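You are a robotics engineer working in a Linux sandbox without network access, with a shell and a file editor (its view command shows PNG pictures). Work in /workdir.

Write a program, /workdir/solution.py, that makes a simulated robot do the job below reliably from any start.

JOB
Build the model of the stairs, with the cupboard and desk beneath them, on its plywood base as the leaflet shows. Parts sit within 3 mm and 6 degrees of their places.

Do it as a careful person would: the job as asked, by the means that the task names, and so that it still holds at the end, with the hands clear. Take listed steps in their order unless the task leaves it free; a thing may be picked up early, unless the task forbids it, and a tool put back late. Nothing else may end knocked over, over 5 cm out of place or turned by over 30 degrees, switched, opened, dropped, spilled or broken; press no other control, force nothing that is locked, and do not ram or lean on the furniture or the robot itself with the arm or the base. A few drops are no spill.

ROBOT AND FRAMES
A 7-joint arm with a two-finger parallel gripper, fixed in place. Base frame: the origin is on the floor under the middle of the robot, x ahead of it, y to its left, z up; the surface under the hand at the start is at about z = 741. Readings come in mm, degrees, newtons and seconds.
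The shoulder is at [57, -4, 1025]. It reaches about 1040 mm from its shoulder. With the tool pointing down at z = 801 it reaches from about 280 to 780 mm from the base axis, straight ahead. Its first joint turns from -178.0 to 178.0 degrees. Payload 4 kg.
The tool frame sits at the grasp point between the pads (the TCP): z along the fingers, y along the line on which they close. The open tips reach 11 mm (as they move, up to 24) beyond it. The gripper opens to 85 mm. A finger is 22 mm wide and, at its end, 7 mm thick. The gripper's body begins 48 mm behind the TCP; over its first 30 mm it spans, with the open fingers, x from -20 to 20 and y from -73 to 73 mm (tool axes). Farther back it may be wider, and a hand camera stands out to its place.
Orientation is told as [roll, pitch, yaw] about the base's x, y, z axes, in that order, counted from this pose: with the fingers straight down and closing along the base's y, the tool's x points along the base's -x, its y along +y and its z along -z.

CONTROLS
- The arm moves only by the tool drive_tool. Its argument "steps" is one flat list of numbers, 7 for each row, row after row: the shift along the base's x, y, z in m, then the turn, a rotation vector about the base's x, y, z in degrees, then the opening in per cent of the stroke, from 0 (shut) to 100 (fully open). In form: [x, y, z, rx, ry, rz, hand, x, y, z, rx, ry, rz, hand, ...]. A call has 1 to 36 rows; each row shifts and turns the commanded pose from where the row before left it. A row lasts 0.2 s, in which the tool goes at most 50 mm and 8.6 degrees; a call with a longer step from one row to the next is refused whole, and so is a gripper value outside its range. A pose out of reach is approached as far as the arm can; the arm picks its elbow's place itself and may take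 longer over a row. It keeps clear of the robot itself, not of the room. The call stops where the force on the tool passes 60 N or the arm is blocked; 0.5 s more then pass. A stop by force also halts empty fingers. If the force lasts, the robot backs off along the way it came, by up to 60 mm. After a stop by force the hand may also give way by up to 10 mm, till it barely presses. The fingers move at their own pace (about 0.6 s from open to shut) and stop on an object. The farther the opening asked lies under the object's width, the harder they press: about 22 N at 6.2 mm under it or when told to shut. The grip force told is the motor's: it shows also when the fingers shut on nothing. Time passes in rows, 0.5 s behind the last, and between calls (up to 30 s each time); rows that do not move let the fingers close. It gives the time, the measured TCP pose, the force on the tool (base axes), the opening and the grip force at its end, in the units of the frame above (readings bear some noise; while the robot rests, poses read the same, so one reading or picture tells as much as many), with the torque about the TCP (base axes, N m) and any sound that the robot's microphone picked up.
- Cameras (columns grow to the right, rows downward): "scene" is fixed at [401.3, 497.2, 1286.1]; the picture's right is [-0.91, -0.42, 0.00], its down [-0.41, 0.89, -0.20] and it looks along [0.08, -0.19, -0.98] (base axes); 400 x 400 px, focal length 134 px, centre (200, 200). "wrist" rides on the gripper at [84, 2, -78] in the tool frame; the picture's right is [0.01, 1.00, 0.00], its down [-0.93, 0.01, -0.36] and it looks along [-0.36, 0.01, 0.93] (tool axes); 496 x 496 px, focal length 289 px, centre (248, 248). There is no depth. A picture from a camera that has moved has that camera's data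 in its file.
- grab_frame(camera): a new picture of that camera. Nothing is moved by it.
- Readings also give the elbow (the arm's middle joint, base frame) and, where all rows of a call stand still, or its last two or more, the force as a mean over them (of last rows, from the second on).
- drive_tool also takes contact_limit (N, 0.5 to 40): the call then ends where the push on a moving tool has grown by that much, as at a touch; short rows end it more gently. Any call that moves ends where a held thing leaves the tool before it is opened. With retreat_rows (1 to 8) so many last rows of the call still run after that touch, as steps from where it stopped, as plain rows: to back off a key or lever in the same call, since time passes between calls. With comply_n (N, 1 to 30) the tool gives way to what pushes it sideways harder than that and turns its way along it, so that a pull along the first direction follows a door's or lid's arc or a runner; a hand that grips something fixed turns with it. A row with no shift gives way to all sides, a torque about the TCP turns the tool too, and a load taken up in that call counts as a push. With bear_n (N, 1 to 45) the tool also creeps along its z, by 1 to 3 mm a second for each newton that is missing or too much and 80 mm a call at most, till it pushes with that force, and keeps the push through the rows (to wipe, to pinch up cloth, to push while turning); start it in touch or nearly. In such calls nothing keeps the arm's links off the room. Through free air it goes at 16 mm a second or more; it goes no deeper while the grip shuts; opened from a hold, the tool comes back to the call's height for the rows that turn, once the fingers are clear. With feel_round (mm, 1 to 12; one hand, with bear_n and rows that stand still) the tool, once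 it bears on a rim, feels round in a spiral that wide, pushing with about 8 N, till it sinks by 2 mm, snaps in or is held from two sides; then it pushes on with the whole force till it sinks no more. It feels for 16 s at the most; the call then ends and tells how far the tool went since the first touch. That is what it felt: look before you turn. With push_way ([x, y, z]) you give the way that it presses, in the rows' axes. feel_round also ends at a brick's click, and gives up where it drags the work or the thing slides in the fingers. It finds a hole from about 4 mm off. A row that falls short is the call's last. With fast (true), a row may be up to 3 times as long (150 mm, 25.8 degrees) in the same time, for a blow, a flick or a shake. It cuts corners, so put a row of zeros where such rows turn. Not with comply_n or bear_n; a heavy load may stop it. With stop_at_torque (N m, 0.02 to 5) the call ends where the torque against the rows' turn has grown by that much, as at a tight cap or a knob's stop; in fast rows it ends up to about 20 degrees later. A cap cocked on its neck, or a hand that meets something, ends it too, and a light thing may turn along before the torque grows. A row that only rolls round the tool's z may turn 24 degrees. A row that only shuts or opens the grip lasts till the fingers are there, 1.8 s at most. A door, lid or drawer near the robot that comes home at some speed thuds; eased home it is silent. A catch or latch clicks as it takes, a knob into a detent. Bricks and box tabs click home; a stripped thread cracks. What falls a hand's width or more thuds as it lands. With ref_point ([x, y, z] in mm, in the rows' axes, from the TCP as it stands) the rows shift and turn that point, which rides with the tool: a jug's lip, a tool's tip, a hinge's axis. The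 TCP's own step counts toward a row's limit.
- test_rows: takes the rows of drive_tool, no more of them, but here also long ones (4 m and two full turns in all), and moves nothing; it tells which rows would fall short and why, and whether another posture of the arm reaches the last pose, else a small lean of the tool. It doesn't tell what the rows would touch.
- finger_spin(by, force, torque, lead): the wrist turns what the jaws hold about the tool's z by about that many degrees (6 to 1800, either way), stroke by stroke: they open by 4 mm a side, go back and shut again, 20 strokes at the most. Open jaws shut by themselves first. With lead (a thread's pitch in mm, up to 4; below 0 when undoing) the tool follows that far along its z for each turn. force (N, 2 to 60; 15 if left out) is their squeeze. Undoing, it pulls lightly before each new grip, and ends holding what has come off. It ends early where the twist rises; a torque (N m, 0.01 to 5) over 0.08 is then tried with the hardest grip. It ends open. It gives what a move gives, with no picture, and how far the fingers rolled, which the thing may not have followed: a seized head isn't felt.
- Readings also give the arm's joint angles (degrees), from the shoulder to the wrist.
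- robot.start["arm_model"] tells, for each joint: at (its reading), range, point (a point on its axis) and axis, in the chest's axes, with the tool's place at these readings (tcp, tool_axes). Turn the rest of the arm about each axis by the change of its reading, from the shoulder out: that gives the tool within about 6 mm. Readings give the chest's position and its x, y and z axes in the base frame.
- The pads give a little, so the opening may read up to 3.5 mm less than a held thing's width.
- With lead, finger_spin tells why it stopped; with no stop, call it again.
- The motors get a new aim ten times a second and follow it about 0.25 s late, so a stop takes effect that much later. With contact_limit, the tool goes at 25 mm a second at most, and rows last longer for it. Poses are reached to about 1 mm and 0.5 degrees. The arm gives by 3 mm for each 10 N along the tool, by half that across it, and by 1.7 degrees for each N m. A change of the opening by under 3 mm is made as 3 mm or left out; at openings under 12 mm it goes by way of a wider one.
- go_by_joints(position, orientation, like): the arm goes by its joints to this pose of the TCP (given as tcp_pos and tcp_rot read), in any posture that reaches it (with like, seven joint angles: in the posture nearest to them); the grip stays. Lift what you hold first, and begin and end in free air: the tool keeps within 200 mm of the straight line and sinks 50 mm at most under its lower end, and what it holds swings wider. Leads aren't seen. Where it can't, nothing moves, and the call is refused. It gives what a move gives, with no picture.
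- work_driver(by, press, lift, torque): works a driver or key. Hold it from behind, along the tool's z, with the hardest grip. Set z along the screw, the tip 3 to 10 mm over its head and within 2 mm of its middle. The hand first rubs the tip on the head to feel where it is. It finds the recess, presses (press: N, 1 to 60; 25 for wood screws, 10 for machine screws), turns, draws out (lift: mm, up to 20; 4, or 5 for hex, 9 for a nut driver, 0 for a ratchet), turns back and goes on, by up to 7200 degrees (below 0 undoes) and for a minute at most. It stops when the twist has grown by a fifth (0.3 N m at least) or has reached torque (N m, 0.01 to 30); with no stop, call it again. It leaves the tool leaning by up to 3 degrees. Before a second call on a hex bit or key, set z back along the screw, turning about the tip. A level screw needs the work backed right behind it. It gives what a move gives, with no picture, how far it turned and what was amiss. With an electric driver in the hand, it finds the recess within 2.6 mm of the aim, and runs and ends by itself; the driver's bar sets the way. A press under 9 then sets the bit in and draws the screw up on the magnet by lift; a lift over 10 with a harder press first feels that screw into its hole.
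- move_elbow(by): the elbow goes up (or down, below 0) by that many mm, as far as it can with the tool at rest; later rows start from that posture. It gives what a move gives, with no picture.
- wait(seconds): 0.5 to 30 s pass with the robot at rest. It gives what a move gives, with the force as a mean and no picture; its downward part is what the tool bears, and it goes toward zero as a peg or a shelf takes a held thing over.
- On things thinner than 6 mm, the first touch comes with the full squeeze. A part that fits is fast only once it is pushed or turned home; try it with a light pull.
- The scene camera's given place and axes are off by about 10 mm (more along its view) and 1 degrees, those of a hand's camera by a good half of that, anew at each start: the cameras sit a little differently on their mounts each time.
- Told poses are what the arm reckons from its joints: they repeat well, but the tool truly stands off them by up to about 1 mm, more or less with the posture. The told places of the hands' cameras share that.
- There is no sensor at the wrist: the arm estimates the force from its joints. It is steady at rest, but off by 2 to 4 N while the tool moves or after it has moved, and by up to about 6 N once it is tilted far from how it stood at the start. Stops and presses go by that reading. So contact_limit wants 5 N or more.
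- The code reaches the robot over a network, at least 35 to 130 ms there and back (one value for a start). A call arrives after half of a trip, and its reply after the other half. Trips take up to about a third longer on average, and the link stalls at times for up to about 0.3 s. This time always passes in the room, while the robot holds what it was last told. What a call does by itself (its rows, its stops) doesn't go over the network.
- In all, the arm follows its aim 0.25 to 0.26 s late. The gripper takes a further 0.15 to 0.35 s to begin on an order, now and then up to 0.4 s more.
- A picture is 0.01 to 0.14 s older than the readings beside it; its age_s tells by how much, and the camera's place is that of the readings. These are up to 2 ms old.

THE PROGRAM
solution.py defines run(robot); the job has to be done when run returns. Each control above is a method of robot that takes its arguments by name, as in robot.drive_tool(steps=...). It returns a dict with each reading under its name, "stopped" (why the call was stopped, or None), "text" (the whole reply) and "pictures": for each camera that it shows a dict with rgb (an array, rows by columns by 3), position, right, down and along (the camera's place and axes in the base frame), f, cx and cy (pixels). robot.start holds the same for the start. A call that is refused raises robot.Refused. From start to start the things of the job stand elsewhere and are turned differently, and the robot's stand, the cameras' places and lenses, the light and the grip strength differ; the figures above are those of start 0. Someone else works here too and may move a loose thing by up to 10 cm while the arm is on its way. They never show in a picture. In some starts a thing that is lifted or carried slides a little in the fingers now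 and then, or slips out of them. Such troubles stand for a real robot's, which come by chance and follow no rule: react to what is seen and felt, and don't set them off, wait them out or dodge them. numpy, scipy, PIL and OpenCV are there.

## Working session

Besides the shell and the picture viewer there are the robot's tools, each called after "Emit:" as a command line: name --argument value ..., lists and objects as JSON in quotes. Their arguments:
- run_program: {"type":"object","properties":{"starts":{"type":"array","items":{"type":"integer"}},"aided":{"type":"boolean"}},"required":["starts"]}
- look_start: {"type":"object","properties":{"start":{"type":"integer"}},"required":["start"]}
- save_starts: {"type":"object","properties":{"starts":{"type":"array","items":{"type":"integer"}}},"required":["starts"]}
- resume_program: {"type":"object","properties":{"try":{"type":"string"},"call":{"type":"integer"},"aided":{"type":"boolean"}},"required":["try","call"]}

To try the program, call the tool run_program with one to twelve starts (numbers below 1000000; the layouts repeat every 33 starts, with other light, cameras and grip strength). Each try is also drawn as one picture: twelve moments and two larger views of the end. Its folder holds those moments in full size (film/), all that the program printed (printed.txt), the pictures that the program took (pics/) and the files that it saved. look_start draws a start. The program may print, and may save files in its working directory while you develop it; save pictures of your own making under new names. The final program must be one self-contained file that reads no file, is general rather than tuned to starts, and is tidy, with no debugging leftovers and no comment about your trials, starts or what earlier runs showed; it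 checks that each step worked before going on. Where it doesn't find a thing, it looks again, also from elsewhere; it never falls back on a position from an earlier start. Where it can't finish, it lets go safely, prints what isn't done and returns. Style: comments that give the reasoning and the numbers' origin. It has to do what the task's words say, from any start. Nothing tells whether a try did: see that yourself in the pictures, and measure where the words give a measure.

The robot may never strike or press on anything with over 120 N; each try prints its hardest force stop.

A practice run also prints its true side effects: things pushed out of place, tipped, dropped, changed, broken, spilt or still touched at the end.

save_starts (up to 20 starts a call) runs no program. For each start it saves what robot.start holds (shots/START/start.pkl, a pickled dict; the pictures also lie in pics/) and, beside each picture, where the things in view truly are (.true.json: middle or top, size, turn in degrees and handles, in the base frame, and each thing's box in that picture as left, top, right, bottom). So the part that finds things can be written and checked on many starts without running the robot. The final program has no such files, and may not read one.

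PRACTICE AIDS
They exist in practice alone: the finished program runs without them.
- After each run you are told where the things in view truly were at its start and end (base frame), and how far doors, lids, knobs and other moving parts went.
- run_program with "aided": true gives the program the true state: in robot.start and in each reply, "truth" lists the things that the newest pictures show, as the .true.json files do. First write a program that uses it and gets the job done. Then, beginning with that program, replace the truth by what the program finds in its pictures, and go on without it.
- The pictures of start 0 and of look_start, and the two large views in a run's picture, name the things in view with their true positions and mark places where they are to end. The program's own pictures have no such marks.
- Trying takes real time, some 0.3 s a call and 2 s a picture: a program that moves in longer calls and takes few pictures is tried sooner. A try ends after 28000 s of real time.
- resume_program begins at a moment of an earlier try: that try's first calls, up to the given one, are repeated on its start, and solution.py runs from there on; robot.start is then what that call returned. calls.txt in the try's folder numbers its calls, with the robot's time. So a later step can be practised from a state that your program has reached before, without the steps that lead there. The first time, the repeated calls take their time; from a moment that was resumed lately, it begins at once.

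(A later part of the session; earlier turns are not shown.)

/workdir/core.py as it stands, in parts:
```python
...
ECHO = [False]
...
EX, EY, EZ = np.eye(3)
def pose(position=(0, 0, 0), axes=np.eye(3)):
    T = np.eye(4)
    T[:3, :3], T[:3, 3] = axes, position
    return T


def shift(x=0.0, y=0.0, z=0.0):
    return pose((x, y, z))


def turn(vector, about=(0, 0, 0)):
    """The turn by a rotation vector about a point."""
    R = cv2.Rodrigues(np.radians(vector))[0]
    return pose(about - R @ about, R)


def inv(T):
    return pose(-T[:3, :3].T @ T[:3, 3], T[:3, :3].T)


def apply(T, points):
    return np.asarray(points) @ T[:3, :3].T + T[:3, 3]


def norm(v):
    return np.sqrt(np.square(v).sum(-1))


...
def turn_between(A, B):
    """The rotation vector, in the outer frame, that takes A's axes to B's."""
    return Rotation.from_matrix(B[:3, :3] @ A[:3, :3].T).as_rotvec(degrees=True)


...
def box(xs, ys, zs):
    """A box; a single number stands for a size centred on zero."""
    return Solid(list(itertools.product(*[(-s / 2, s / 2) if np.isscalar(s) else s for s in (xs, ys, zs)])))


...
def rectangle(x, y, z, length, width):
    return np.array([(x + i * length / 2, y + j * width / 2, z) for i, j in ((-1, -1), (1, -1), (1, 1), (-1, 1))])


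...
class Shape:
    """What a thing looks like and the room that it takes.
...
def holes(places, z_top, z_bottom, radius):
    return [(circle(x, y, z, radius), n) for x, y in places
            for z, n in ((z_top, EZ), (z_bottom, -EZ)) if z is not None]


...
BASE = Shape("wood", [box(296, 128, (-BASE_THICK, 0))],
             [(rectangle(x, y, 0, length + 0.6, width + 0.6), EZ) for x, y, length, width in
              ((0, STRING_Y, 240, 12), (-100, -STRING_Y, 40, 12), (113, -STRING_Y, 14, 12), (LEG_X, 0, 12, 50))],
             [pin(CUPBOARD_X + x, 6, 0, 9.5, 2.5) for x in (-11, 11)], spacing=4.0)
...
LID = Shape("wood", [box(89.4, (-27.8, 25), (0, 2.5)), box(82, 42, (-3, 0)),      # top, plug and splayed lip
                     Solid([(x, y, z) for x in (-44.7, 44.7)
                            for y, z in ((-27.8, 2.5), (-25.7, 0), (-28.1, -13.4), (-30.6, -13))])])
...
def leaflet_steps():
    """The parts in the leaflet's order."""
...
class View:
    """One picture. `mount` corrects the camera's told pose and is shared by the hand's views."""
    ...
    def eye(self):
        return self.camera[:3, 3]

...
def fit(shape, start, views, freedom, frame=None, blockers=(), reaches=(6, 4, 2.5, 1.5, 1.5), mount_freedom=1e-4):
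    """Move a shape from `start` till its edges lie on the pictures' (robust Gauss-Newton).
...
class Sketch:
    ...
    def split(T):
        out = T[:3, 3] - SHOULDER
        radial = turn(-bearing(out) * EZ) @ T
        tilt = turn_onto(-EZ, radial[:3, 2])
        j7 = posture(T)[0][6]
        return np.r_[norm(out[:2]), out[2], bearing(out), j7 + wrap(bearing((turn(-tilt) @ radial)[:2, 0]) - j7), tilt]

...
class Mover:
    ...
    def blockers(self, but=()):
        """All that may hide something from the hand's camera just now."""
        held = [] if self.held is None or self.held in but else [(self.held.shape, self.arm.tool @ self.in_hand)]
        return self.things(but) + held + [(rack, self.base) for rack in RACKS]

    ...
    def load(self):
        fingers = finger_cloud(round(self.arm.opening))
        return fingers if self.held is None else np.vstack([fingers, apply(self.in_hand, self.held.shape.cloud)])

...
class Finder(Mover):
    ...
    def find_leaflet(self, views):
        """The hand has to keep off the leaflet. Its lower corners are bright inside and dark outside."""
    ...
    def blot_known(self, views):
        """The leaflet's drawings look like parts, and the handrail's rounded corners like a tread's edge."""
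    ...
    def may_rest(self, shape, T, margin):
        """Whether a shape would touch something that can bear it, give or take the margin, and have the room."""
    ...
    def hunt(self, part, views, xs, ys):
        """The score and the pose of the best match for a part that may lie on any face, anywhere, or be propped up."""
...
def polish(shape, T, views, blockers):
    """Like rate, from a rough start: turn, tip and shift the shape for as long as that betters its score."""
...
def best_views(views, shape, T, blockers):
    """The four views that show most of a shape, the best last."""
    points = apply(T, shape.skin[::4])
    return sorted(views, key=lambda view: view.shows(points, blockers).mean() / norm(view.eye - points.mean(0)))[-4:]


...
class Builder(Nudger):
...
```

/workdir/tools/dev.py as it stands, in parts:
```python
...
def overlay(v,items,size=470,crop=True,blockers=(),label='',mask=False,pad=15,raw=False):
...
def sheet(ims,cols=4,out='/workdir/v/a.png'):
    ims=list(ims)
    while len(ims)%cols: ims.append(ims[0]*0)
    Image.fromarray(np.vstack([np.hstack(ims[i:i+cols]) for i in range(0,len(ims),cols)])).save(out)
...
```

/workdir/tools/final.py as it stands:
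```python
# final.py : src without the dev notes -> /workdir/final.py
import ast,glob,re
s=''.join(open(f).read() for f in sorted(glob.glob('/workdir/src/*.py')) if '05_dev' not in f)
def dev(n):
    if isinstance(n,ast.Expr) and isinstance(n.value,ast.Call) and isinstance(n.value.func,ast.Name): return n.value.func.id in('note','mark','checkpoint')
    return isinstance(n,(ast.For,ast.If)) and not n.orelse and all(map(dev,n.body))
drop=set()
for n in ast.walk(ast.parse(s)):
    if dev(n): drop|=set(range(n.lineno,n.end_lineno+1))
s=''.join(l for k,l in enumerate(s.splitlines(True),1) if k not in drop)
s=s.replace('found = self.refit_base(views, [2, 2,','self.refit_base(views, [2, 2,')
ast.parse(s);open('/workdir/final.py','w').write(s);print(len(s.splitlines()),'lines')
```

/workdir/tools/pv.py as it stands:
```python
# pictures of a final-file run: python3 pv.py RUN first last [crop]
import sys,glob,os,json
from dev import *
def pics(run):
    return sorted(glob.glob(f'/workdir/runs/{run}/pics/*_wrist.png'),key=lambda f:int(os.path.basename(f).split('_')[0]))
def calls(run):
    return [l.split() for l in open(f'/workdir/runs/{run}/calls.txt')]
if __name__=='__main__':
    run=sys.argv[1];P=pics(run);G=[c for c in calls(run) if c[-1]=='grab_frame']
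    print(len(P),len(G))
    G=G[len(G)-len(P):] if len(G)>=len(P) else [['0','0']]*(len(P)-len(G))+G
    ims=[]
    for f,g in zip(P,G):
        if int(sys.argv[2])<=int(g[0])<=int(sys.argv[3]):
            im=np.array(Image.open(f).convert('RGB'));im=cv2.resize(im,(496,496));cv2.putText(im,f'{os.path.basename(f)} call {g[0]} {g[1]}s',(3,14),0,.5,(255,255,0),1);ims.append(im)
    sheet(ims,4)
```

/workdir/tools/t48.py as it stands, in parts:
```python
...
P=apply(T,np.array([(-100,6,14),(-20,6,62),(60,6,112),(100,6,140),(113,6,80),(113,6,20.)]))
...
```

View /workdir/v/a.png

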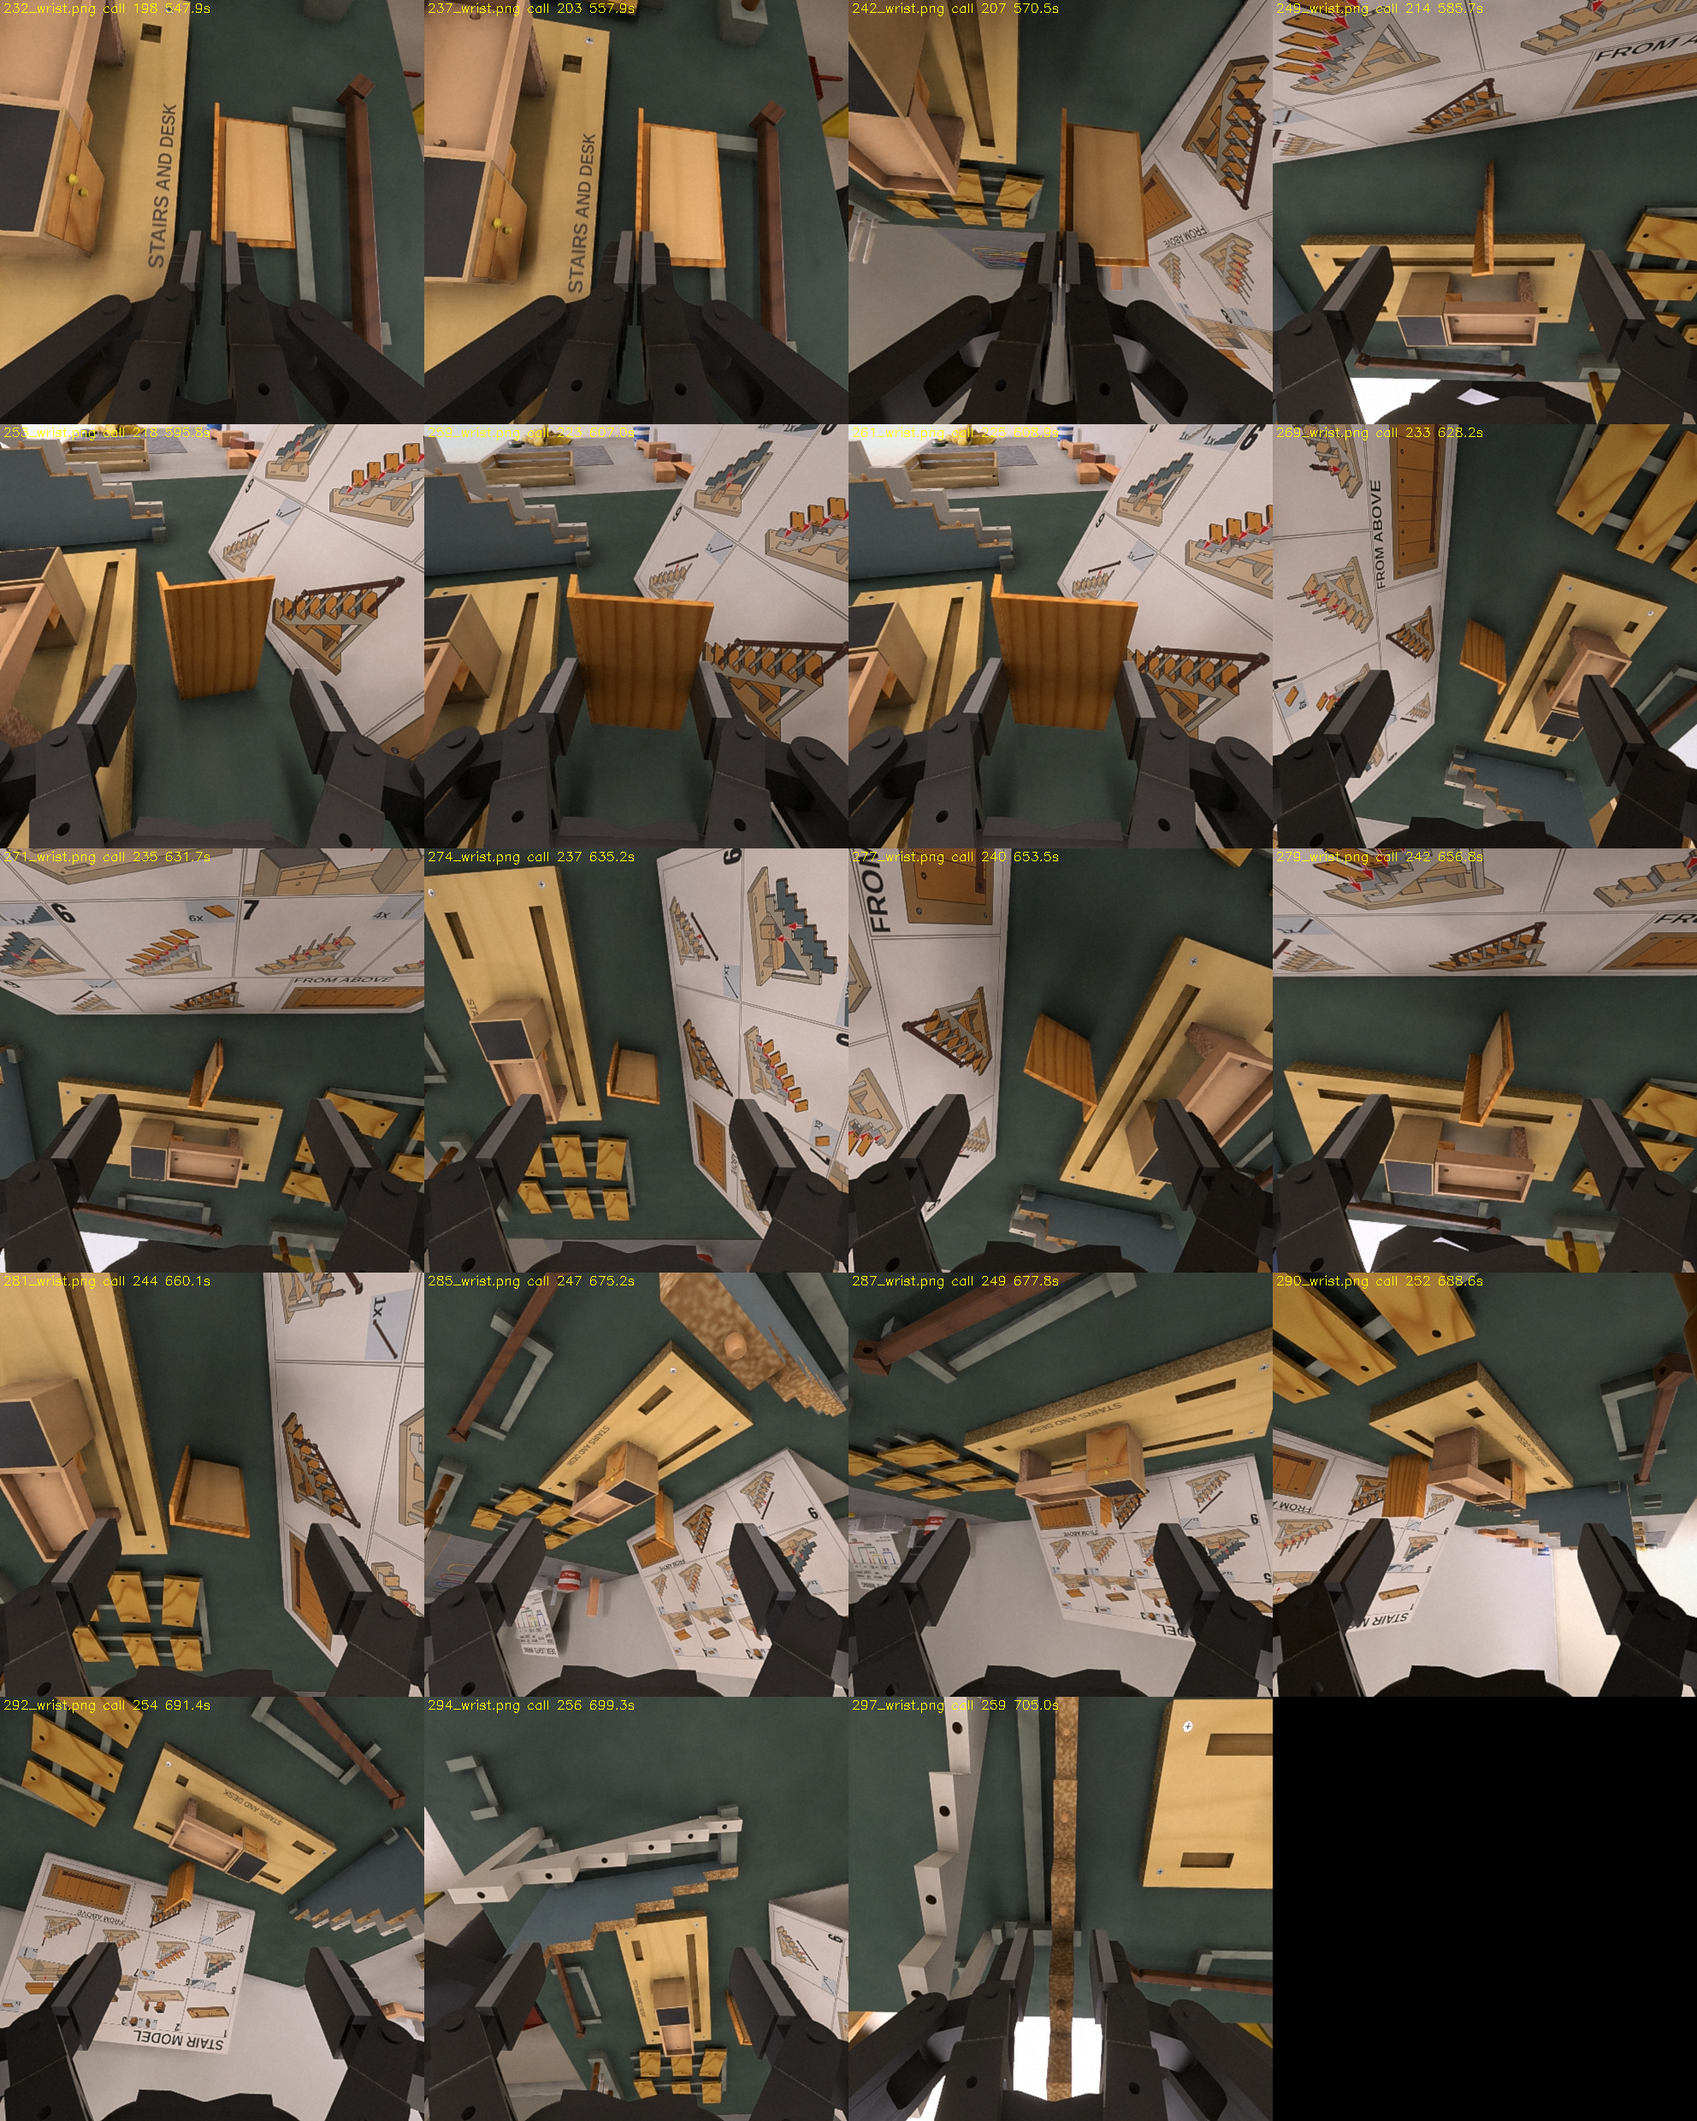

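```bash
cd /workdir/tools; cat dev.py | cut -c1-200 | head -60; sed -n 590,800p ../final.py
```

```text
import sys; sys.path.insert(0,'/workdir'); sys.path.insert(0,'/workdir/tools')
import pickle, json, time, os
from core import *
from PIL import Image
np.set_printoptions(precision=2,suppress=True,linewidth=170)
def x1views():
    L=pickle.load(open('/workdir/data/x1j.pkl','rb'))
    m=twist(np.load('/workdir/data/x1_cal.npy'));V=[]
    for l in L:
        l['pic']['rgb']=cv2.imdecode(l['pic']['jpg'],1);V.append(View(l['pic'],m,pose(l['p'],l['R']),l['opening']))
    return V,m
def overlay(v,items,size=470,crop=True,blockers=(),label='',mask=False,pad=15,raw=False):
    uvs=[v.project(apply(T,v.outline(s,T,[b for b in blockers if b[1] is not T])[0])) for s,T in items]
    H=v.rgb.shape[0];a=np.vstack(uvs) if uvs else np.zeros((0,2))
    if crop and len(a): c=(a.min(0)+a.max(0))/2;h=(a.max(0)-a.min(0)).max()/2+pad
    else: c=np.array([H/2,H/2]);h=H/2
    k=size/(2*h);M=np.array([[k,0,-(c[0]-h)*k],[0,k,-(c[1]-h)*k]])
    rgb=v.rgb.copy()
    if mask: rgb[...,2][v.free==0]=130
    im=cv2.warpAffine(rgb,M,(size,size),flags=cv2.INTER_CUBIC)
    for j,uv in enumerate([] if raw else uvs):
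        for p in (uv-(c-h))*k: cv2.circle(im,tuple(int(round(q*8)) for q in p),6,[(0,255,255),(255,0,255),(255,0,0),(0,90,255),(0,255,0)][j%5],-1,cv2.LINE_AA,3)
    cv2.putText(im,label,(3,14),0,.45,(255,255,0),1);return im
def sheet(ims,cols=4,out='/workdir/v/a.png'):
    ims=list(ims)
    while len(ims)%cols: ims.append(ims[0]*0)
    Image.fromarray(np.vstack([np.hstack(ims[i:i+cols]) for i in range(0,len(ims),cols)])).save(out)
def load(run):
    D=pickle.load(open(f'/workdir/runs/{run}/log.pkl','rb'));V=[]
    for l in D['log']:
        T=l['told'];rgb=cv2.imdecode(l['jpg'],1);v=View(dict(rgb=rgb,f=l['f'],cx=rgb.shape[1]/2,cy=rgb.shape[0]/2,position=T[:3,3],right=T[:3,0],down=T[:3,1],along=T[:3,2]),D['mount'],l['tool'],l['ope
    return D,V
ECHO[0]=True
def offline(run,name):
    D,V=load(run);c=D['check'][name]
    b=Builder.__new__(Builder);a=b.arm=Arm.__new__(Arm);b.parts=leaflet_steps()
    a.aim,a.grip,a.camera,a.mount=c['aim'],c['grip'],c['camera'],c['mount'];a.field=239.5/V[0].f;a.tool=a.aim;a.joints=posture(a.aim)[0];a.opening=a.grip;vars(b).update(c['own'])
    for p,(T,f) in zip(b.parts,c['parts']): p.pose,p.fitted=T,f
    b.held=None if c['held'] is None else b.parts[c['held']];b.unknown=[];b.tries=collections.Counter();b.handled=None;b.misses=0
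    return b,D,V
# ----------------------------------------------------------------------------

def sample(image, uv, mode=cv2.INTER_LINEAR):
    """The image's values at any array of pixels; 0 outside it."""
    flat = uv.reshape(1, -1, 2).astype(np.float32)
    values = [cv2.remap(image, flat[:, k:k + 30000], None, mode)[0] for k in range(0, flat.shape[1], 30000)]
    return np.concatenate(values).reshape(uv.shape[:-1] + image.shape[2:])


def ramp(x, zero, one):
    return np.clip((x - zero) / (one - zero), 0, 1)


def in_sight(points, eye, blockers):
    """Which points no (shape, pose) blocker hides from the eye."""
    seen, middle = np.ones(len(points), bool), points.mean(0)
    spread, sight = norm(points - middle).max(), middle - eye
    for shape, T in blockers:
        centre = apply(T, shape.centre) - eye
        if norm(centre - np.clip(centre @ sight / (sight @ sight), 0, 1) * sight) < shape.radius + spread:
            seen &= ~shape.hides(apply(inv(T), points + 1.5 * unit(eye - points)), apply(inv(T), eye))
    return seen


class View:
    """One picture. `mount` corrects the camera's told pose and is shared by the hand's views."""

    def __init__(self, picture, mount=np.eye(4), tool=None, opening=None):
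        self.rgb, self.f = np.ascontiguousarray(picture["rgb"], np.uint8), float(picture["f"])
        self.middle = np.array([picture["cx"], picture["cy"]]) - 0.5    # pixel centres are whole numbers
        u, _, vt = np.linalg.svd(np.column_stack([picture[k] for k in ("right", "down", "along")]))
        self.told, self.mount = pose(picture["position"], u @ vt), mount
        self.tool, self.opening = tool, opening

    @property
    def camera(self):
        return self.told @ self.mount

    @property
    def eye(self):
        return self.camera[:3, 3]

    def pixels(self, local):
        return self.middle + self.f * local[..., :2] / np.maximum(local[..., 2:], 1.0)

    def project(self, points):
        return self.pixels(apply(inv(self.camera), points))

    def gradient(self):
        smooth = cv2.GaussianBlur(self.rgb.astype(np.float32), (0, 0), 0.6)
        return [cv2.Scharr(smooth, cv2.CV_32F, dx, 1 - dx, scale=1 / 32) for dx in (1, 0)]

    def free(self):
        """1 where the picture shows the room, 0 on the fingers and at the border."""
        mask = np.zeros(self.rgb.shape[:2], np.uint8)
        mask[4:-4, 4:-4] = 1
        if self.tool is not None:
            for solid in finger_solids(self.opening):
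                hull = cv2.convexHull(self.project(apply(self.tool, solid.corners)).round().astype(np.int32))
                cv2.fillConvexPoly(mask, hull, 0)
        return cv2.erode(mask, np.ones((5, 5), np.uint8))

    def colours(self):
        """How well each pixel fits each of the kit's COLOURS, 0 to 255.

        Light and cast vary, so colours are taken as log ratios against the green mat's in the same picture.
        """
        r, g, b = np.log(cv2.GaussianBlur(self.rgb.astype(np.float32), (0, 0), 0.8) + 4).transpose(2, 0, 1)
        tone = np.stack([r - g, b - g, g], -1)
        pixels = cv2.blur(tone, (5, 5))[::3, ::3][(self.free[::3, ::3] > 0) & (g[::3, ::3] > np.log(35))]
        green = pixels[:, 0] + 0.3 * pixels[:, 1]
        mat = np.median(pixels[green <= np.percentile(green, 8)], 0)
        for _ in range(3):
            off = norm(pixels[:, :2] - mat[:2])
            mat = np.median(pixels[off <= max(0.05, off.min())], 0)
        red, blue, light = (tone - mat).transpose(2, 0, 1)
        warm = red - 0.25 * blue
        clipped = ramp(r, np.log(246), np.log(257))       # there the red is stronger than it reads
        wood = ramp(warm + 0.1 * clipped, 0.15, 0.3) * ramp(light, -1.2, -0.7)
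        brown = ramp(red, 0.2, 0.38) * ramp(light, 0.55, 0.25)
        white = ramp(light, -0.15, 0.2) * ramp(warm, 0.42, 0.28) * ramp(np.maximum(red, 0.6 * blue), 0.05, 0.13)
        slate = ramp(blue + 0.3 * red, 0.03, 0.11) * ramp(blue, -0.02, 0.03) * ramp(light, 1.1, 0.8)
        return (255 * np.stack([wood, brown, white, slate], -1)).astype(np.uint8)

    def unblot(self):
        vars(self).pop("free", None)

    def blot_out(self, shape, T):
        local = apply(inv(self.camera) @ T, shape.cloud)
        uv = self.pixels(local[local[:, 2] > 20])
        if len(uv):
            cv2.fillConvexPoly(self.free, cv2.convexHull(uv.round().astype(np.int32)), 0)

    def blot_edges(self, things):
        """Leave out the edges that belong to (shape, pose) things, so that no other shape is laid on them."""
        lines = []
        for shape, T in things:
            points, tangents = self.outline(shape, T, things)
            lines += list(self.project(apply(T, points[:, None] + tangents[:, None] * shape.spacing * [[-0.6], [0.6]])))
        cv2.polylines(self.free, [line.round().astype(np.int32) for line in lines], False, 0, 2)

    def shows(self, points, blockers=()):
        """Which points lie in the picture, hidden neither by the fingers nor by (shape, pose) blockers."""
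        if not len(points):
            return np.zeros(0, bool)
        inside = sample(self.free, self.project(points)[None], cv2.INTER_NEAREST)[0] > 0
        return inside & in_sight(points, self.eye, blockers)

    def outline(self, shape, T, blockers):
        points, tangents = shape.outline(apply(inv(T), self.eye))
        seen = self.shows(apply(T, points), blockers)
        return points[seen], tangents[seen]

    def edges_near(self, local, tangents, reach):
        """For edge points in the camera's frame: the picture's best edge within `reach` pixels across each.

        Gives the normals in the picture, the offsets along them, how clear each edge is (0 to 1)
        and the share of its length that foreshortening leaves.
        """
        uv = self.pixels(local)
        along = self.pixels(local + tangents) - uv
        length = np.minimum(norm(along) * local[:, 2] / self.f, 1)
        normal = unit(along)[:, ::-1] * (1, -1)
        offsets = np.arange(-reach - 0.5, reach + 0.6, 0.5)
        gx, gy = (sample(g, uv[:, None] + offsets[:, None] * normal[:, None], cv2.INTER_CUBIC) for g in self.gradient)
        nx, ny = normal.T[:, :, None, None]
        across, aslant = norm(gx * nx + gy * ny), norm(gy * nx - gx * ny)
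        # Grain gives slopes of about 3 grey levels a pixel; a clear edge is steeper and runs the right way.
        clear = across ** 2 / (across ** 2 + 4 * aslant ** 2 + 6.0 ** 2)
        before, peak, after = across[:, :-2], across[:, 1:-1], across[:, 2:]
        clear = clear[:, 1:-1] * ((peak >= before) & (peak > after))
        best = np.arange(len(uv)), (clear * peak ** 0.3 * np.exp(-(offsets[1:-1] / reach) ** 2)).argmax(1)
        vertex = 0.25 * (after - before)[best] / np.maximum((2 * peak - before - after)[best], 1e-6)
        return normal, offsets[1:-1][best[1]] + np.clip(vertex, -0.25, 0.25), clear[best], length


class Group:
    """Several (shape, pose) members that are fitted as one."""

    def __init__(self, members):
        self.members = members

    def outline(self, eye):
        seen = [(T, *shape.outline(apply(inv(T), eye))) for shape, T in self.members]
        return np.vstack([apply(T, p) for T, p, _ in seen]), np.vstack([t @ T[:3, :3].T for T, _, t in seen])


def twist(x):
    return shift(*x[:3]) @ turn(x[3:6])


def twist_rows(points, pull):
    """How much a twist (mm, degrees) moves points along the given directions."""
    return np.hstack([pull, np.radians(np.cross(points, pull))])


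Fit = collections.namedtuple("Fit", "pose support count spread mount")
FEW_POINTS = 45       # a fit on fewer tells nothing; the smallest part shows about 70 when it is in plain view


def fit(shape, start, views, freedom, frame=None, blockers=(), reaches=(6, 4, 2.5, 1.5, 1.5), mount_freedom=1e-4):
    """Move a shape from `start` till its edges lie on the pictures' (robust Gauss-Newton).

    freedom holds the standard deviations of the shifts along, and turns about, the axes of `frame`.
    The arm's told pose is off by some tenths of a millimetre, differently in each posture, so every
    view but the last may shift by that much: the result holds for the newest view's posture.
    support is the share of the outline that was found again, count the number of points behind it.
    """
    frame = pose(apply(start, shape.centre)) if frame is None else frame
    sigma = np.r_[freedom, np.broadcast_to(mount_freedom, 6), np.full(3 * len(views) - 3, 0.3), [1e-4] * 3]
    x, prior = np.zeros(len(sigma)), np.diag(sigma ** -2.0)
    outlines = None
    for round_, reach in enumerate(reaches):
        T = frame @ twist(x[:6]) @ inv(frame) @ start
        if round_ in (0, 2):
            outlines = [view.outline(shape, T, blockers) for view in views]
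        rows = []
        for k, (view, (points, tangents)) in enumerate(zip(views, outlines)):
            if len(points):
                own = slice(12 + 3 * k, 15 + 3 * k)
                camera = view.camera @ twist(x[6:12]) @ shift(*x[own])
                M, F = inv(camera) @ T, inv(frame) @ camera
                local = apply(M, points)
                normal, offset, clear, length = view.edges_near(local, tangents @ M[:3, :3].T, reach)
                depth = np.maximum(local[:, 2:], 1.0)
                pull = np.c_[normal, -(normal * local[:, :2]).sum(1, keepdims=True) / depth] * view.f / depth
                J = np.zeros((len(local), len(x)))
                J[:, :6] = twist_rows(apply(F, local) - x[:3], pull @ F[:3, :3].T)
                J[:, 6:12], J[:, own] = -twist_rows(local, pull), -pull
                rows.append((J, offset, clear, length))
        if not rows:
            return Fit(start, 0.0, 0, np.asarray(freedom, float), np.eye(4))
        J, offset, clear, length = (np.concatenate(column) for column in zip(*rows))
        step = np.zeros(len(x))
        for scale in (reach, reach / 2, reach / 3):
            # Neighbouring points share their errors, so each counts as good to one pixel only.
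            weight = clear * length / (1 + ((offset - J @ step) / scale) ** 2)
            H = J.T @ (J * weight[:, None]) + prior
            step = np.linalg.solve(H, J.T @ (weight * offset) - prior @ x)
        x += step
    found = clear * np.exp(-0.5 * ((offset - J @ step) / 0.8) ** 2)
    return Fit(frame @ twist(x[:6]) @ inv(frame) @ start, found @ length / max(length.sum(), 1.0), length.sum(),
               np.sqrt(np.diag(np.linalg.inv(H))[:6]), twist(x[6:12]))


# ----------------------------------------------------------------------------
# Finding: the pictures are laid on level planes. A thing's edges and colours
# agree between the views on the planes at their own heights.
```

```bash
cd /workdir; sed -n 336,344p final.py; sed -n 1215,1275p final.py; sed -n 1598,1624p final.py; grep -n "class Sketch" -A92 final.py | cut -d- -f2-
```

```text
LEG = Shape("wood", [box(12, 50, (0, 48))], turned=[pin(0, 0, 48, 6, 2)], spacing=2.5)
WELL = Shape("wood", [box(89.5, 50, (0, 4))] + [box(89.5, (21.6 * s, 25 * s), (4, 14)) for s in (-1, 1)]
             + [box((41.35 * s, 44.75 * s), 43.2, (4, 14)) for s in (-1, 1)],
             holes(((-35.25, 0), (35.25, 0)), 4, 0, 2.4))
LID = Shape("wood", [box(89.4, (-27.8, 25), (0, 2.5)), box(82, 42, (-3, 0)),      # top, plug and splayed lip
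                     Solid([(x, y, z) for x in (-44.7, 44.7)
                            for y, z in ((-27.8, 2.5), (-25.7, 0), (-28.1, -13.4), (-30.6, -13))])])
WALL_STRING = Shape("wood", [box((x - 18, x + 22), 12, (0, z)) for x, z in zip(STEP_X, STEP_Z)],
                    turned=[pin(x, 0, z, 6, 2.5) for x, z in zip(STEP_X, STEP_Z)], slate=[EY, -EY], spacing=4.0)
                           + [axis + 52 * side for side in (EX, -EX, EY, -EY, EZ, -EZ)])
        return min(self.gap(points), self.height(points)) - 4

    def hand_gap(self, T, cloud):
        """For the whole arm, with `cloud` for the fingers and what they hold."""
        points = apply(T, cloud)
        return min(self.gap(points), self.height(points), self.arm_gap(T))


class Mover:
    """Knows where things are and takes the hand from place to place without touching them."""

    def __init__(self, robot, parts):
        self.arm, self.parts = Arm(robot), parts
        self.base = self.leaflet = None
        self.held = self.in_hand = None      # the part between the fingers and its pose in the tool frame
        self.gripped = None                  # that pose as it was gripped, or after its last slide
        self.taken = None                    # where that part was taken from, and with what opening
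        self.handled = None                  # the part that the hand last went for
        self.tries = collections.Counter()   # how often each grip has been tried on the part in work
        self.misses = 0                      # how often the fingers have failed to close on it
        self.unknown = []                    # space to keep out of till it has been looked at

    @property
    def top(self):
        return self.base @ shift(z=-BASE_THICK)

    def off_mat(self, T):
        """How far a place lies outside the part of the mat where things are safe to leave."""
        place = apply(inv(self.top), T[:3, 3])[:2]
        return norm(place - place.clip((MAT_X[0] + 40, MAT_Y[0] + 30), (MAT_X[1] - 40, MAT_Y[1] - 100)))

    def loose(self):
        return [p for p in self.parts if not p.fitted and p.pose is not None]

    def things(self, but=()):
        """The base, the leaflet and the parts at rest, as (shape, pose)."""
        found = [(BASE, self.base), (LEAFLET, self.leaflet)]
        found += [(p.shape, p.pose) for p in self.parts if p is not self.held and p not in but]
        return [(shape, T) for shape, T in found if T is not None]

    def blockers(self, but=()):
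        """All that may hide something from the hand's camera just now."""
        held = [] if self.held is None or self.held in but else [(self.held.shape, self.arm.tool @ self.in_hand)]
        return self.things(but) + held + [(rack, self.base) for rack in RACKS]

    def room(self, but=()):
        fixed = [(shape, self.base) for shape in RACKS + SURROUNDINGS + self.unknown]
        return Room(self.things(but) + fixed, self.top)

    @contextlib.contextmanager
    def warily(self, *parts):
        """Keep the hand well off the model and these parts: till a look tells, they may lean or lie a little aside."""
        def envelope(things):
            points = np.vstack([apply(inv(self.base) @ T, shape.corners) for shape, T in things])
            points = np.vstack([points + 8 * EZ, points * (1, 1, 0) - BASE_THICK * EZ])
            points = np.vstack([points + corner for corner in rectangle(0, 0, 0, 20, 40)])
            return Shape("white", [Solid(points[ConvexHull(points).vertices])], spacing=100.0)
        model = [(BASE, self.base)] + [(p.shape, self.base @ p.place) for p in self.parts if p.fitted or p in parts]
        groups, before = [model] + [[(p.shape, p.pose)] for p in parts if p.pose is not None], self.unknown
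        self.unknown = before + list(map(envelope, groups))
        self.leaflet = found.pose

    def blot_known(self, views):
        """The leaflet's drawings look like parts, and the handrail's rounded corners like a tread's edge."""
        for view in views:
            view.unblot()
            view.blot_edges(self.blockers())
            for shape, T in self.things():
                if shape in (LEAFLET, RAIL):
                    view.blot_out(shape, T)

    def may_rest(self, shape, T, margin):
        """Whether a shape would touch something that can bear it, give or take the margin, and have the room."""
        bearers = Room([thing for thing in self.blockers() if thing[0] is not LEAFLET], self.top)
        points = apply(T, shape.cloud)
        height, off_bench = bearers.height(points), apply(inv(self.top) @ T, shape.centre)[1] < MAT_Y[0] - 10
        borne = height > -margin and min(height, bearers.gap(points)) < margin
        if off_bench or not borne or overlaps(shape, T, self.things()):
            return False
        # What cuts through a board is not freed by a small shift. An upright part may stand in a slot or a hole.
        boards = Room([thing for thing in bearers.obstacles if thing[0].flat_sided], self.top)
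        return T[2, 2] > 0.9 or any(boards.gap(points + 0.7 * margin * unit(np.array(way))) > -0.7
                                    for way in itertools.product((0, 1, -1), repeat=3))

    def matches(self, survey, shape, rests, keep):
        """(score, pose) for the places where a shape may lie as in one of the rests, the best first."""
        blockers, scored = self.blockers(), []
868:class Sketch:
    """The straight edges that several views show over the mat, located in space. They find a thing at any tilt.

    Edges that lie on one of the known (shape, pose) things, such as their grain, are left out.
    """

    def __init__(self, views, top, things):
        self.views, self.top = views, top
        self.directions = {view: self.edge_directions(view) for view in views}
        found = [self.locate(view, ends) for view in views for ends in self.segments(view)]
        self.edges = []
        for _, ends, view in sorted(filter(None, found), key=lambda edge: -edge[0]):
            new = all(min(norm(ends - other).max(), norm(ends - other[::-1]).max()) > 9 for other, _ in self.edges)
            if new and all(shape.distance(apply(inv(T), along_line(*ends, 8))).max() > 1 for shape, T in things):
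                self.edges.append((ends, view))

    @staticmethod
    def edge_directions(view):
        """Cosine and sine of twice the edges' angle, spread over a few pixels."""
        gx, gy = view.gradient
        xx, yy, xy = ((a * b).sum(2) for a, b in ((gx, gx), (gy, gy), (gx, gy)))
        weight = view.free / (xx + yy + 9.0 ** 2)
        return cv2.GaussianBlur(np.dstack([(yy - xx) * weight, -2 * xy * weight]), (0, 0), 1.1)

    @staticmethod
    def segments(view):
        """The longest straight edges in a picture that are not blotted out. Red sets the kit off the mat best."""
        lines = cv2.createLineSegmentDetector().detect(view.rgb[..., 0].copy())[0]
        lines = [] if lines is None else sorted(lines.reshape(-1, 2, 2), key=lambda ends: -norm(ends[1] - ends[0]))
        return [ends for ends in lines if norm(ends[1] - ends[0]) > 12 and
                sample(view.free, along_line(*ends, 2)[None], cv2.INTER_NEAREST).mean() > 0.6][:50]

    def agreement(self, view, uv, along):
        """How well the picture's edges at the pixels uv run along the given directions, -1 to 1."""
        cosine, sine = np.moveaxis(sample(self.directions[view], uv), -1, 0)
        x, y = np.moveaxis(along, -1, 0)
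        return (cosine * (x * x - y * y) + sine * 2 * x * y) / (x * x + y * y + 1e-9)

    def nearest_views(self, point):
        seeing = [view for view in self.views if all(0 < pixel < len(view.rgb) for pixel in view.project(point))]
        return sorted(seeing, key=lambda view: norm(view.eye - point))[:5]

    def locate(self, view, ends):
        """Slide a segment's ends along their rays till the other views agree: (merit, ends, view), or None."""
        rays = np.c_[(ends - view.middle) / view.f, np.ones(2)]
        tracks = []
        for ray in rays:
            points = apply(view.camera, ray / np.arange(1 / 600, 1 / 90, 5e-5)[:, None])      # steps of some 2 pixels
            local = apply(inv(self.top), points)
            tracks.append(points[((local > (MAT_X[0], MAT_Y[0] + 8, -2)) & (local < (MAT_X[1], MAT_Y[1], 240))).all(1)])
        if not all(map(len, tracks)):
            return None
        others = [other for other in self.nearest_views(tracks[0][:30].mean(0)) if other is not view]
        score, share = np.zeros((len(tracks[0]), len(tracks[1]))), np.linspace(0.05, 0.95, 8, dtype=np.float32)[:, None]
        for other in others:
            a, b = (other.project(track).astype(np.float32) for track in tracks)
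            along = (b - a[:, None])[:, :, None]
            uv = a[:, None, None] + share * along
            score += self.agreement(other, uv, along).mean(2) / (len(others) + 0.5)
        i, j = np.unravel_index(score.argmax(), score.shape)
        found = np.array([tracks[0][i], tracks[1][j]])
        return score[i, j] * norm(ends[1] - ends[0]) ** 0.3, found, view

    def scores(self, shape, poses, views, count):
        """A quick score for many poses, from about `count` edge points and the colour."""
        p, t, n1, n2 = np.random.default_rng(0).permutation(shape.wire)[:count].astype(np.float32).transpose(1, 0, 2)
        skin = np.arange(0, len(shape.skin), max(4 * len(shape.skin) // count, 1))
        total, weights, tint = 0.0, count / 10, 0.0
        for view in views:
            M = (inv(view.camera) @ poses).astype(np.float32)
            R, origin = M[:, :3, :3].transpose(0, 2, 1), M[:, None, :3, 3]
            uv = view.pixels(p @ R + origin)
            weight = edge_shows(unit(-origin @ M[:, :3, :3] - p), n1, n2)
            total += (weight * self.agreement(view, uv, view.pixels((p + t) @ R + origin) - uv)).sum(1)
            weights += weight.sum(1)
            colours = sample(view.colours, view.pixels(shape.skin[skin] @ R + origin))
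            tint += colours[:, range(len(skin)), shape.skin_colours[skin]].mean(1)
        return total / weights + 0.25 * tint / 255 / len(views)

    def candidates(self, shape, keep):
        """Poses that lay one of the shape's edges on a located one, and are rolled about it to fit the views best."""
        found, count = [], 32 if shape.flat_sided else 100
        for ends, view in self.edges[:60]:
            length, poses = norm(ends[1] - ends[0]), []
            onto = pose(ends[0]) @ turn(turn_onto(EZ + 1e-3 * EX, ends[1] - ends[0]))
            for a, b in (line[::way] for line in shape.lines for way in (1, -1)):
                spare = norm(b - a) - length
                if -9 < spare < 1.5 * length:
                    upright = turn(turn_onto(b - a + 1e-3, EZ)) @ pose(-a)
                    steps = int(norm(apply(upright, shape.corners)[:, :2]).max() * 1.6) + 1
                    rolls, angles = np.tile(np.eye(4), (steps, 1, 1)), np.arange(steps) * 2 * np.pi / steps
                    rolls[:, :3, :3] = Rotation.from_euler("z", angles[:, None]).as_matrix()
                    slides = np.linspace(0, spare, 12 if not shape.flat_sided else 2) if spare > 3 else [spare / 2]
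```

```bash
cd /workdir/tools; cat > t76.py <<'E'
from pv import *
ECHO[0]=False
run='044_start214';P=pics(run);G=[c for c in calls(run) if c[-1]=='grab_frame']
CAM=pose((84,2,-78),np.column_stack([(0.01,1,0),(-0.93,0.01,-0.36),(-0.36,0.01,0.93)]));u,_,vt=np.linalg.svd(CAM[:3,:3]);CAM[:3,:3]=u@vt
mount=np.eye(4)
def view(c,opening=85):
    f=P[[int(g[0]) for g in G].index(c)];v=View(dict(json.load(open(f[:-3]+'json')),rgb=np.array(Image.open(f).convert('RGB'))),mount,None,opening);v.tool=v.told@inv(CAM);return v
base=shift(425,426,839)@turn(-53*EZ)@shift(0,-40,-74)
V=[view(c) for c in (153,155,157,183,185,187,233,235,237,254)]
for _ in range(3):
    f=fit(BASE,base,V,[3,3,3,.05,.05,2],mount_freedom=[5,5,5,1,1,1]);base=f.pose;mount[:]=mount@f.mount
b=Builder.__new__(Builder);b.parts=leaflet_steps();b.base=base;b.leaflet=None;b.held=None;b.unknown=[]
for p in b.parts[:3]: p.pose,p.fitted=base@p.place,True
b.find_leaflet([view(int(g[0])) for g in G[8:26]])
lid=b.parts[3];place=base@lid.place
def ps_(T): T=inv(base)@T;return np.r_[T[:3,3],turn_between(np.eye(4),T)].round(1)
if __name__=='__main__':
    print(f.support,ps_(b.leaflet),ps_(place))
    far=[view(c) for c in (233,235,237)];near=[view(c) for c in (240,242,244)]
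    s,T=b.hunt(lid,far,(-170,270),(-90,350));print('far',s,ps_(T));T0=T
    c=apply(inv(b.top)@T,LID.centre);h=LID.radius+30
    s,T=b.hunt(lid,near,(c[0]-h,c[0]+h),(c[1]-h,c[1]+h));print('near',s,ps_(T))
    ims=[]
    for name,W in (('far',far),('near',near)):
        b.blot_known(W)
        for nm,S in (('true',T0),('place',place)):
            s,T=polish(LID,S,best_views(W,LID,S,b.blockers()),b.blockers());g=fit(LID,T,W,[.1]*6,None,b.blockers(),(1.5,));print(name,nm,round(s,2),ps_(T),'count',round(g.count),'sup',round(g.support,2),b.may_rest(LID,T,4))
            if name=='near': ims+=[overlay(v,[(LID,T)],blockers=b.blockers(),mask=True,label=nm) for v in W]
    sheet(ims,3)
    R=[view(c) for c in (247,249,252,254)];g=fit(LID,place,R,[1,1,1,1,1,2],blockers=b.blockers());print('review',g.support,g.count,ps_(g.pose))
E
OMP_NUM_THREADS=1 python3 t76.py
```

```text
0.7292787201097695 [ 60.  177.7 -18.3   0.1   0.    7.5] [53.3  0.  54.   0.   0.   0. ]
Traceback (most recent call last):
  File "/workdir/tools/t76.py", line 20, in <module>
    s,T=b.hunt(lid,far,(-170,270),(-90,350));print('far',s,ps_(T));T0=T
        ~~~~~~^^^^^^^^^^^^^^^^^^^^^^^^^^^^^^
  File "/workdir/core.py", line 1698, in hunt
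    note(" hunt", [view.id for view in views], best[0], best[1] is not None and ps(inv(self.top) @ best[1]))
                   ^^^^^^^
AttributeError: 'View' object has no attribute 'id'
```

View /workdir/v/a.png

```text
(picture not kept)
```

```bash
cd /workdir/tools; sed -i 's/v.tool=v.told@inv(CAM);return v/v.tool=v.told@inv(CAM);v.id=c;return v/' t76.py; OMP_NUM_THREADS=1 python3 t76.py
```

```text
0.7292787201097695 [ 60.  177.7 -18.3   0.1   0.    7.5] [53.3  0.  54.   0.   0.   0. ]
far 0.8467858572768558 [52.8  0.2 53.1 -0.4  1.8 -1.4]
near 0.7589718272477171 [ 47.9 121.9  26.7  11.6  89.5 -11.6]
far true 0.83 [52.1  0.5 52.6  1.9  0.9 -0.4] count 75 sup 0.06 False
far place 0.85 [52.8  0.2 53.1 -0.4  1.8 -1.4] count 92 sup 0.1 False
near true 0.52 [53.3  4.  54.2  5.3  2.6 -4.5] count 83 sup 0.37 False
near place 0.75 [54.1  1.2 53.8  0.5 -0.3  0.2] count 128 sup 0.22 False
review 0.5511767487405602 408.4541735210424 [53.4  1.8 51.6 -2.6  0.   0.2]
```

```bash
cd /workdir/tools; ls ../runs/*/log.pkl | sed 's/.*runs\///;s/_start/ /;s/\/log.pkl//' | awk '{a[$1]=a[$1]" "$2} END{for(k in a)print k":"a[k]}' | sort; cut -c1-240 devlog.py | head -50; python3 - <<'E'
import pickle
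D=pickle.load(open('/workdir/runs/042_start170/log.pkl','rb'));print(D.keys(),D['log'][40].keys(),list(D['check'])[:12]);l=D['log'][60]
print({k:(str(v)[:500]) for k,v in l.items() if k not in('jpg','told','tool')})
E
```

```text
003: 0
004: 1
005: 1
006: 0 15
007: 2
008: 2
009: 2
010: 0 1 12 6
011: 1 12 3 4 5 6
012: 3 4 7 9
013: 10 7 8 9
014: 8
015: 0 10 11 13 14 15 2 8
016: 14
017: 10 16 17 18 19 2
018: 18
019: 19
021: 16 17 18 19 33 35 38 39
024: 16 17 33 34 35 36 37 38 40 41 42 43
025: 43
026: 43
027: 35
028: 35 36 39 43 44 45 46 47 48 49 50 51
029: 35 46 50 52 66 67 68 69 71 72 73
031: 35
032: 35 66 70 72 74 75 76 77 78 79
033: 110 74 77 80 81 82 83 84 85 99
034: 100 101 102 52 80 81
036: 101 103 104 105
038: 26 53 54 55 56 57 58 59
039: 1 2 26 3 4 55
041: 10 11 13 170 5 6 8 9
042: 170 9


# ---- DEV ----
import pickle, time, traceback, os, base64
np.set_printoptions(precision=2,suppress=True,linewidth=200)
LOG=[];CHECK={};RESUME=None
class Spy:
    def __init__(s,r): s.r=r; s.n=0; s.start=r.start; s.Refused=r.Refused; s.last=r.start; s.truth=None
    def __getattr__(s,k):
        f=getattr(s.r,k)
        def g(**kw):
            s.n+=1
            try: o=f(**kw)
            except s.r.Refused as e: note('REFUSED',k,e); s.n-=1; raise
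            if o.get('truth') is not None: s.truth=o['truth']
            if k!='grab_frame':
                s.last=o
                extra=[l for l in o['text'].split('\n') if l.split(':')[0] not in('t','tcp_pos','tcp_rot','force','torque','opening','finger_force','joint angles','elbow','chest position','chest axes') and not l.startswith(('joints allow','
                if extra or k!='drive_tool': note(f'  [{s.n}]',k,' / '.join(extra)[:300].replace('out of reach, approached as far as the arm can:','OOR'),[int(x) for x in o['joint angles']])
            return o
        return g
_view=Arm.view
def _logged(self):
    v=_view(self); v.id=len(LOG); v.truth=self.robot.truth
    LOG.append(dict(jpg=cv2.imencode('.jpg',v.rgb,[1,93,cv2.IMWRITE_JPEG_SAMPLING_FACTOR,cv2.IMWRITE_JPEG_SAMPLING_FACTOR_444])[1],f=v.f,told=v.told,tool=v.tool,opening=v.opening,call=self.robot.n,truth=self.robot.truth))
    return v
Arm.view=_logged
def checkpoint(b,name):
    a=b.arm;CHECK[name]=dict(call=a.robot.n,aim=a.aim,grip=a.grip,strength=a.strength,camera=a.camera,mount=a.mount.copy(),parts=[(p.pose,p.fitted) for p in b.parts],held=b.parts.index(b.held) if b.held else None,
        own={k:(tuple(v) if isinstance(v,Grip) else v) for k,v in vars(b).items() if k not in('arm','parts','held','unknown','handled','tries','prepare')})
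    note('== checkpoint',name,'call',a.robot.n,'t',a.robot.last['t'],'real',int(time.time()-T0))
def begin(robot):
    global T0;T0=time.time()
    robot=Spy(robot)
    if not RESUME: return Builder(robot,leaflet_steps())
    c=pickle.loads(base64.b64decode(RESUME));robot.n=c['call'];robot.start=robot.wait(seconds=.5)
    b=Builder(robot,leaflet_steps());restore(b,c);return b
def restore(b,c):
    a=b.arm;a.aim,a.grip,a.camera,a.mount=c['aim'],c['grip'],c['camera'],c['mount'];vars(b).update(c['own']);a.strength=c.get('strength',50)
    for p,(T,f) in zip(b.parts,c['parts']): p.pose,p.fitted=T,f
    b.held=None if c['held'] is None else b.parts[c['held']];b.unknown=[]
def finish(b):
    open('notes.txt','w').write('\n'.join(NOTES)+'\n')
    pickle.dump(dict(log=LOG,base=b.base,mount=b.arm.mount,marks=MARKS,check=CHECK),open('log.pkl','wb'))
dict_keys(['log', 'base', 'mount', 'marks', 'check']) dict_keys(['jpg', 'f', 'told', 'tool', 'opening', 'call', 'truth']) ['0', '1', '2', '3', '3t1', '3t4', '3t6', '3t7', '3t8', '3t10', '3t11', '3t13']
{'f': '295.7', 'opening': '70.5', 'call': '182', 'truth': "[{'name': 'model cupboard', 'centre': [363.0, 430.0, 790.0], 'size': [60.0, 50.0, 56.0], 'yaw': -38.0, 'tilt': 0, 'foot_top_z': [762.0, 818.0]}, {'name': 'model desk leg', 'centre': [439.0, 373.0, 781.0], 'size': [12.0, 50.0, 54.0], 'yaw': 143.0, 'tilt': 0, 'foot_top_z': [754.0, 808.0]}, {'name': 'model desk well', 'centre': [410.0, 394.0, 809.0], 'size': [89.0, 50.0, 14.0], 'yaw': 143.0, 'tilt': 0, 'foot_top_z': [802.0, 816.0]}, {'name': 'model desk lid', 'centre': [293.0, 542.0, 760.0], 'size'"}
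```

```bash
cd /workdir/tools; cat > t77.py <<'E'
from dev import *
import glob,re
ECHO[0]=False
H=holes(((-35.25,0),(35.25,0)),4,None,2.4)
S={'floor':Shape("wood",[box(82.7,43.2,(0,4))]),'floor+holes':Shape("wood",[box(82.7,43.2,(0,4))],H),'all':Shape("wood",[box(82.7,43.2,(0,4))],H+[(rectangle(0,0,14,82.7,43.2),EZ)]),
   'holes':Shape("wood",[box(40,20,(0,1))],H)}
out=[]
for d in sorted(glob.glob('/workdir/runs/0[234][0-9]_*/log.pkl')):
    run=d.split('/')[-2]
    if int(run[:3])<28: continue
    D,V=load(run);base=D['base'];parts=leaflet_steps()
    N=open(d[:-7]+'notes.txt').read()
    for m in re.finditer(r'hunt \[([\d, ]+)\]',N):
        ids=list(map(int,m[1].replace(',',' ').split()));call=D['log'][ids[-1]]['call']
        cs=[(c['call'],k) for k,c in D['check'].items() if c['call']<=call]
        if not cs: continue
        k=max(cs)[1];c=D['check'][k];n=int(k.split('t')[0])
        if n<3 or n>5: continue
        W=[V[i] for i in ids];tr=[t for i in ids for t in D['log'][i]['truth'] or [] if t['name']=='model desk lid']
        off=norm(np.array(tr[-1]['centre'])-apply(base@parts[3].place,LID.centre)) if tr else 999
        bl=[(BASE,base)]+[(p.shape,T) for j,(p,(T,f)) in enumerate(zip(parts,c['parts'])) if j!=3 and f]
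        fs=[fit(s,base@parts[2].place,W,[.5]*6,None,bl,(2.5,1.5)) for s in S.values()]
        out.append((off,run,ids[-3:],[f'{f.support:.2f}/{f.count:.0f}' for f in fs]))
for o in sorted(out): print(round(o[0]),o[1],o[2],*o[3])
E
OMP_NUM_THREADS=1 python3 t77.py > /tmp/t77.txt; wc -l /tmp/t77.txt; python3 - <<'E'
import numpy as np
L=[l.split() for l in open('/tmp/t77.txt')]
for name,sel in (('on',lambda o:o<4),('perched',lambda o:4<=o<50),('off',lambda o:50<=o<999),('unk',lambda o:o==999)):
    R=np.array([[list(map(float,x.split('/'))) for x in l[-4:]] for l in L if sel(int(l[0]))]);print(name,len(R))
    for k in range(4 if len(R) else 0):
        s=R[R[:,k,1]>15,k,0];print('  ',k,len(s),np.percentile(s,[0,5,50,95,100]).round(2) if len(s) else '')
E
```

```text
195 /tmp/t77.txt
on 53
   0 47 [0.05 0.07 0.2  0.46 0.5 ]
   1 47 [0.06 0.06 0.15 0.46 0.5 ]
   2 48 [0.06 0.1  0.14 0.41 0.64]
   3 36 [0.04 0.05 0.08 0.2  0.21]
perched 6
   0 6 [0.16 0.17 0.26 0.33 0.33]
   1 6 [0.15 0.15 0.23 0.33 0.33]
   2 6 [0.16 0.17 0.29 0.38 0.38]
   3 6 [0.08 0.09 0.15 0.4  0.42]
off 136
   0 48 [0.11 0.33 0.86 0.92 0.92]
   1 52 [0.09 0.41 0.78 0.83 0.89]
   2 55 [0.13 0.45 0.8  0.86 0.91]
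   3 25 [0.47 0.52 0.7  0.81 0.86]
unk 0
```

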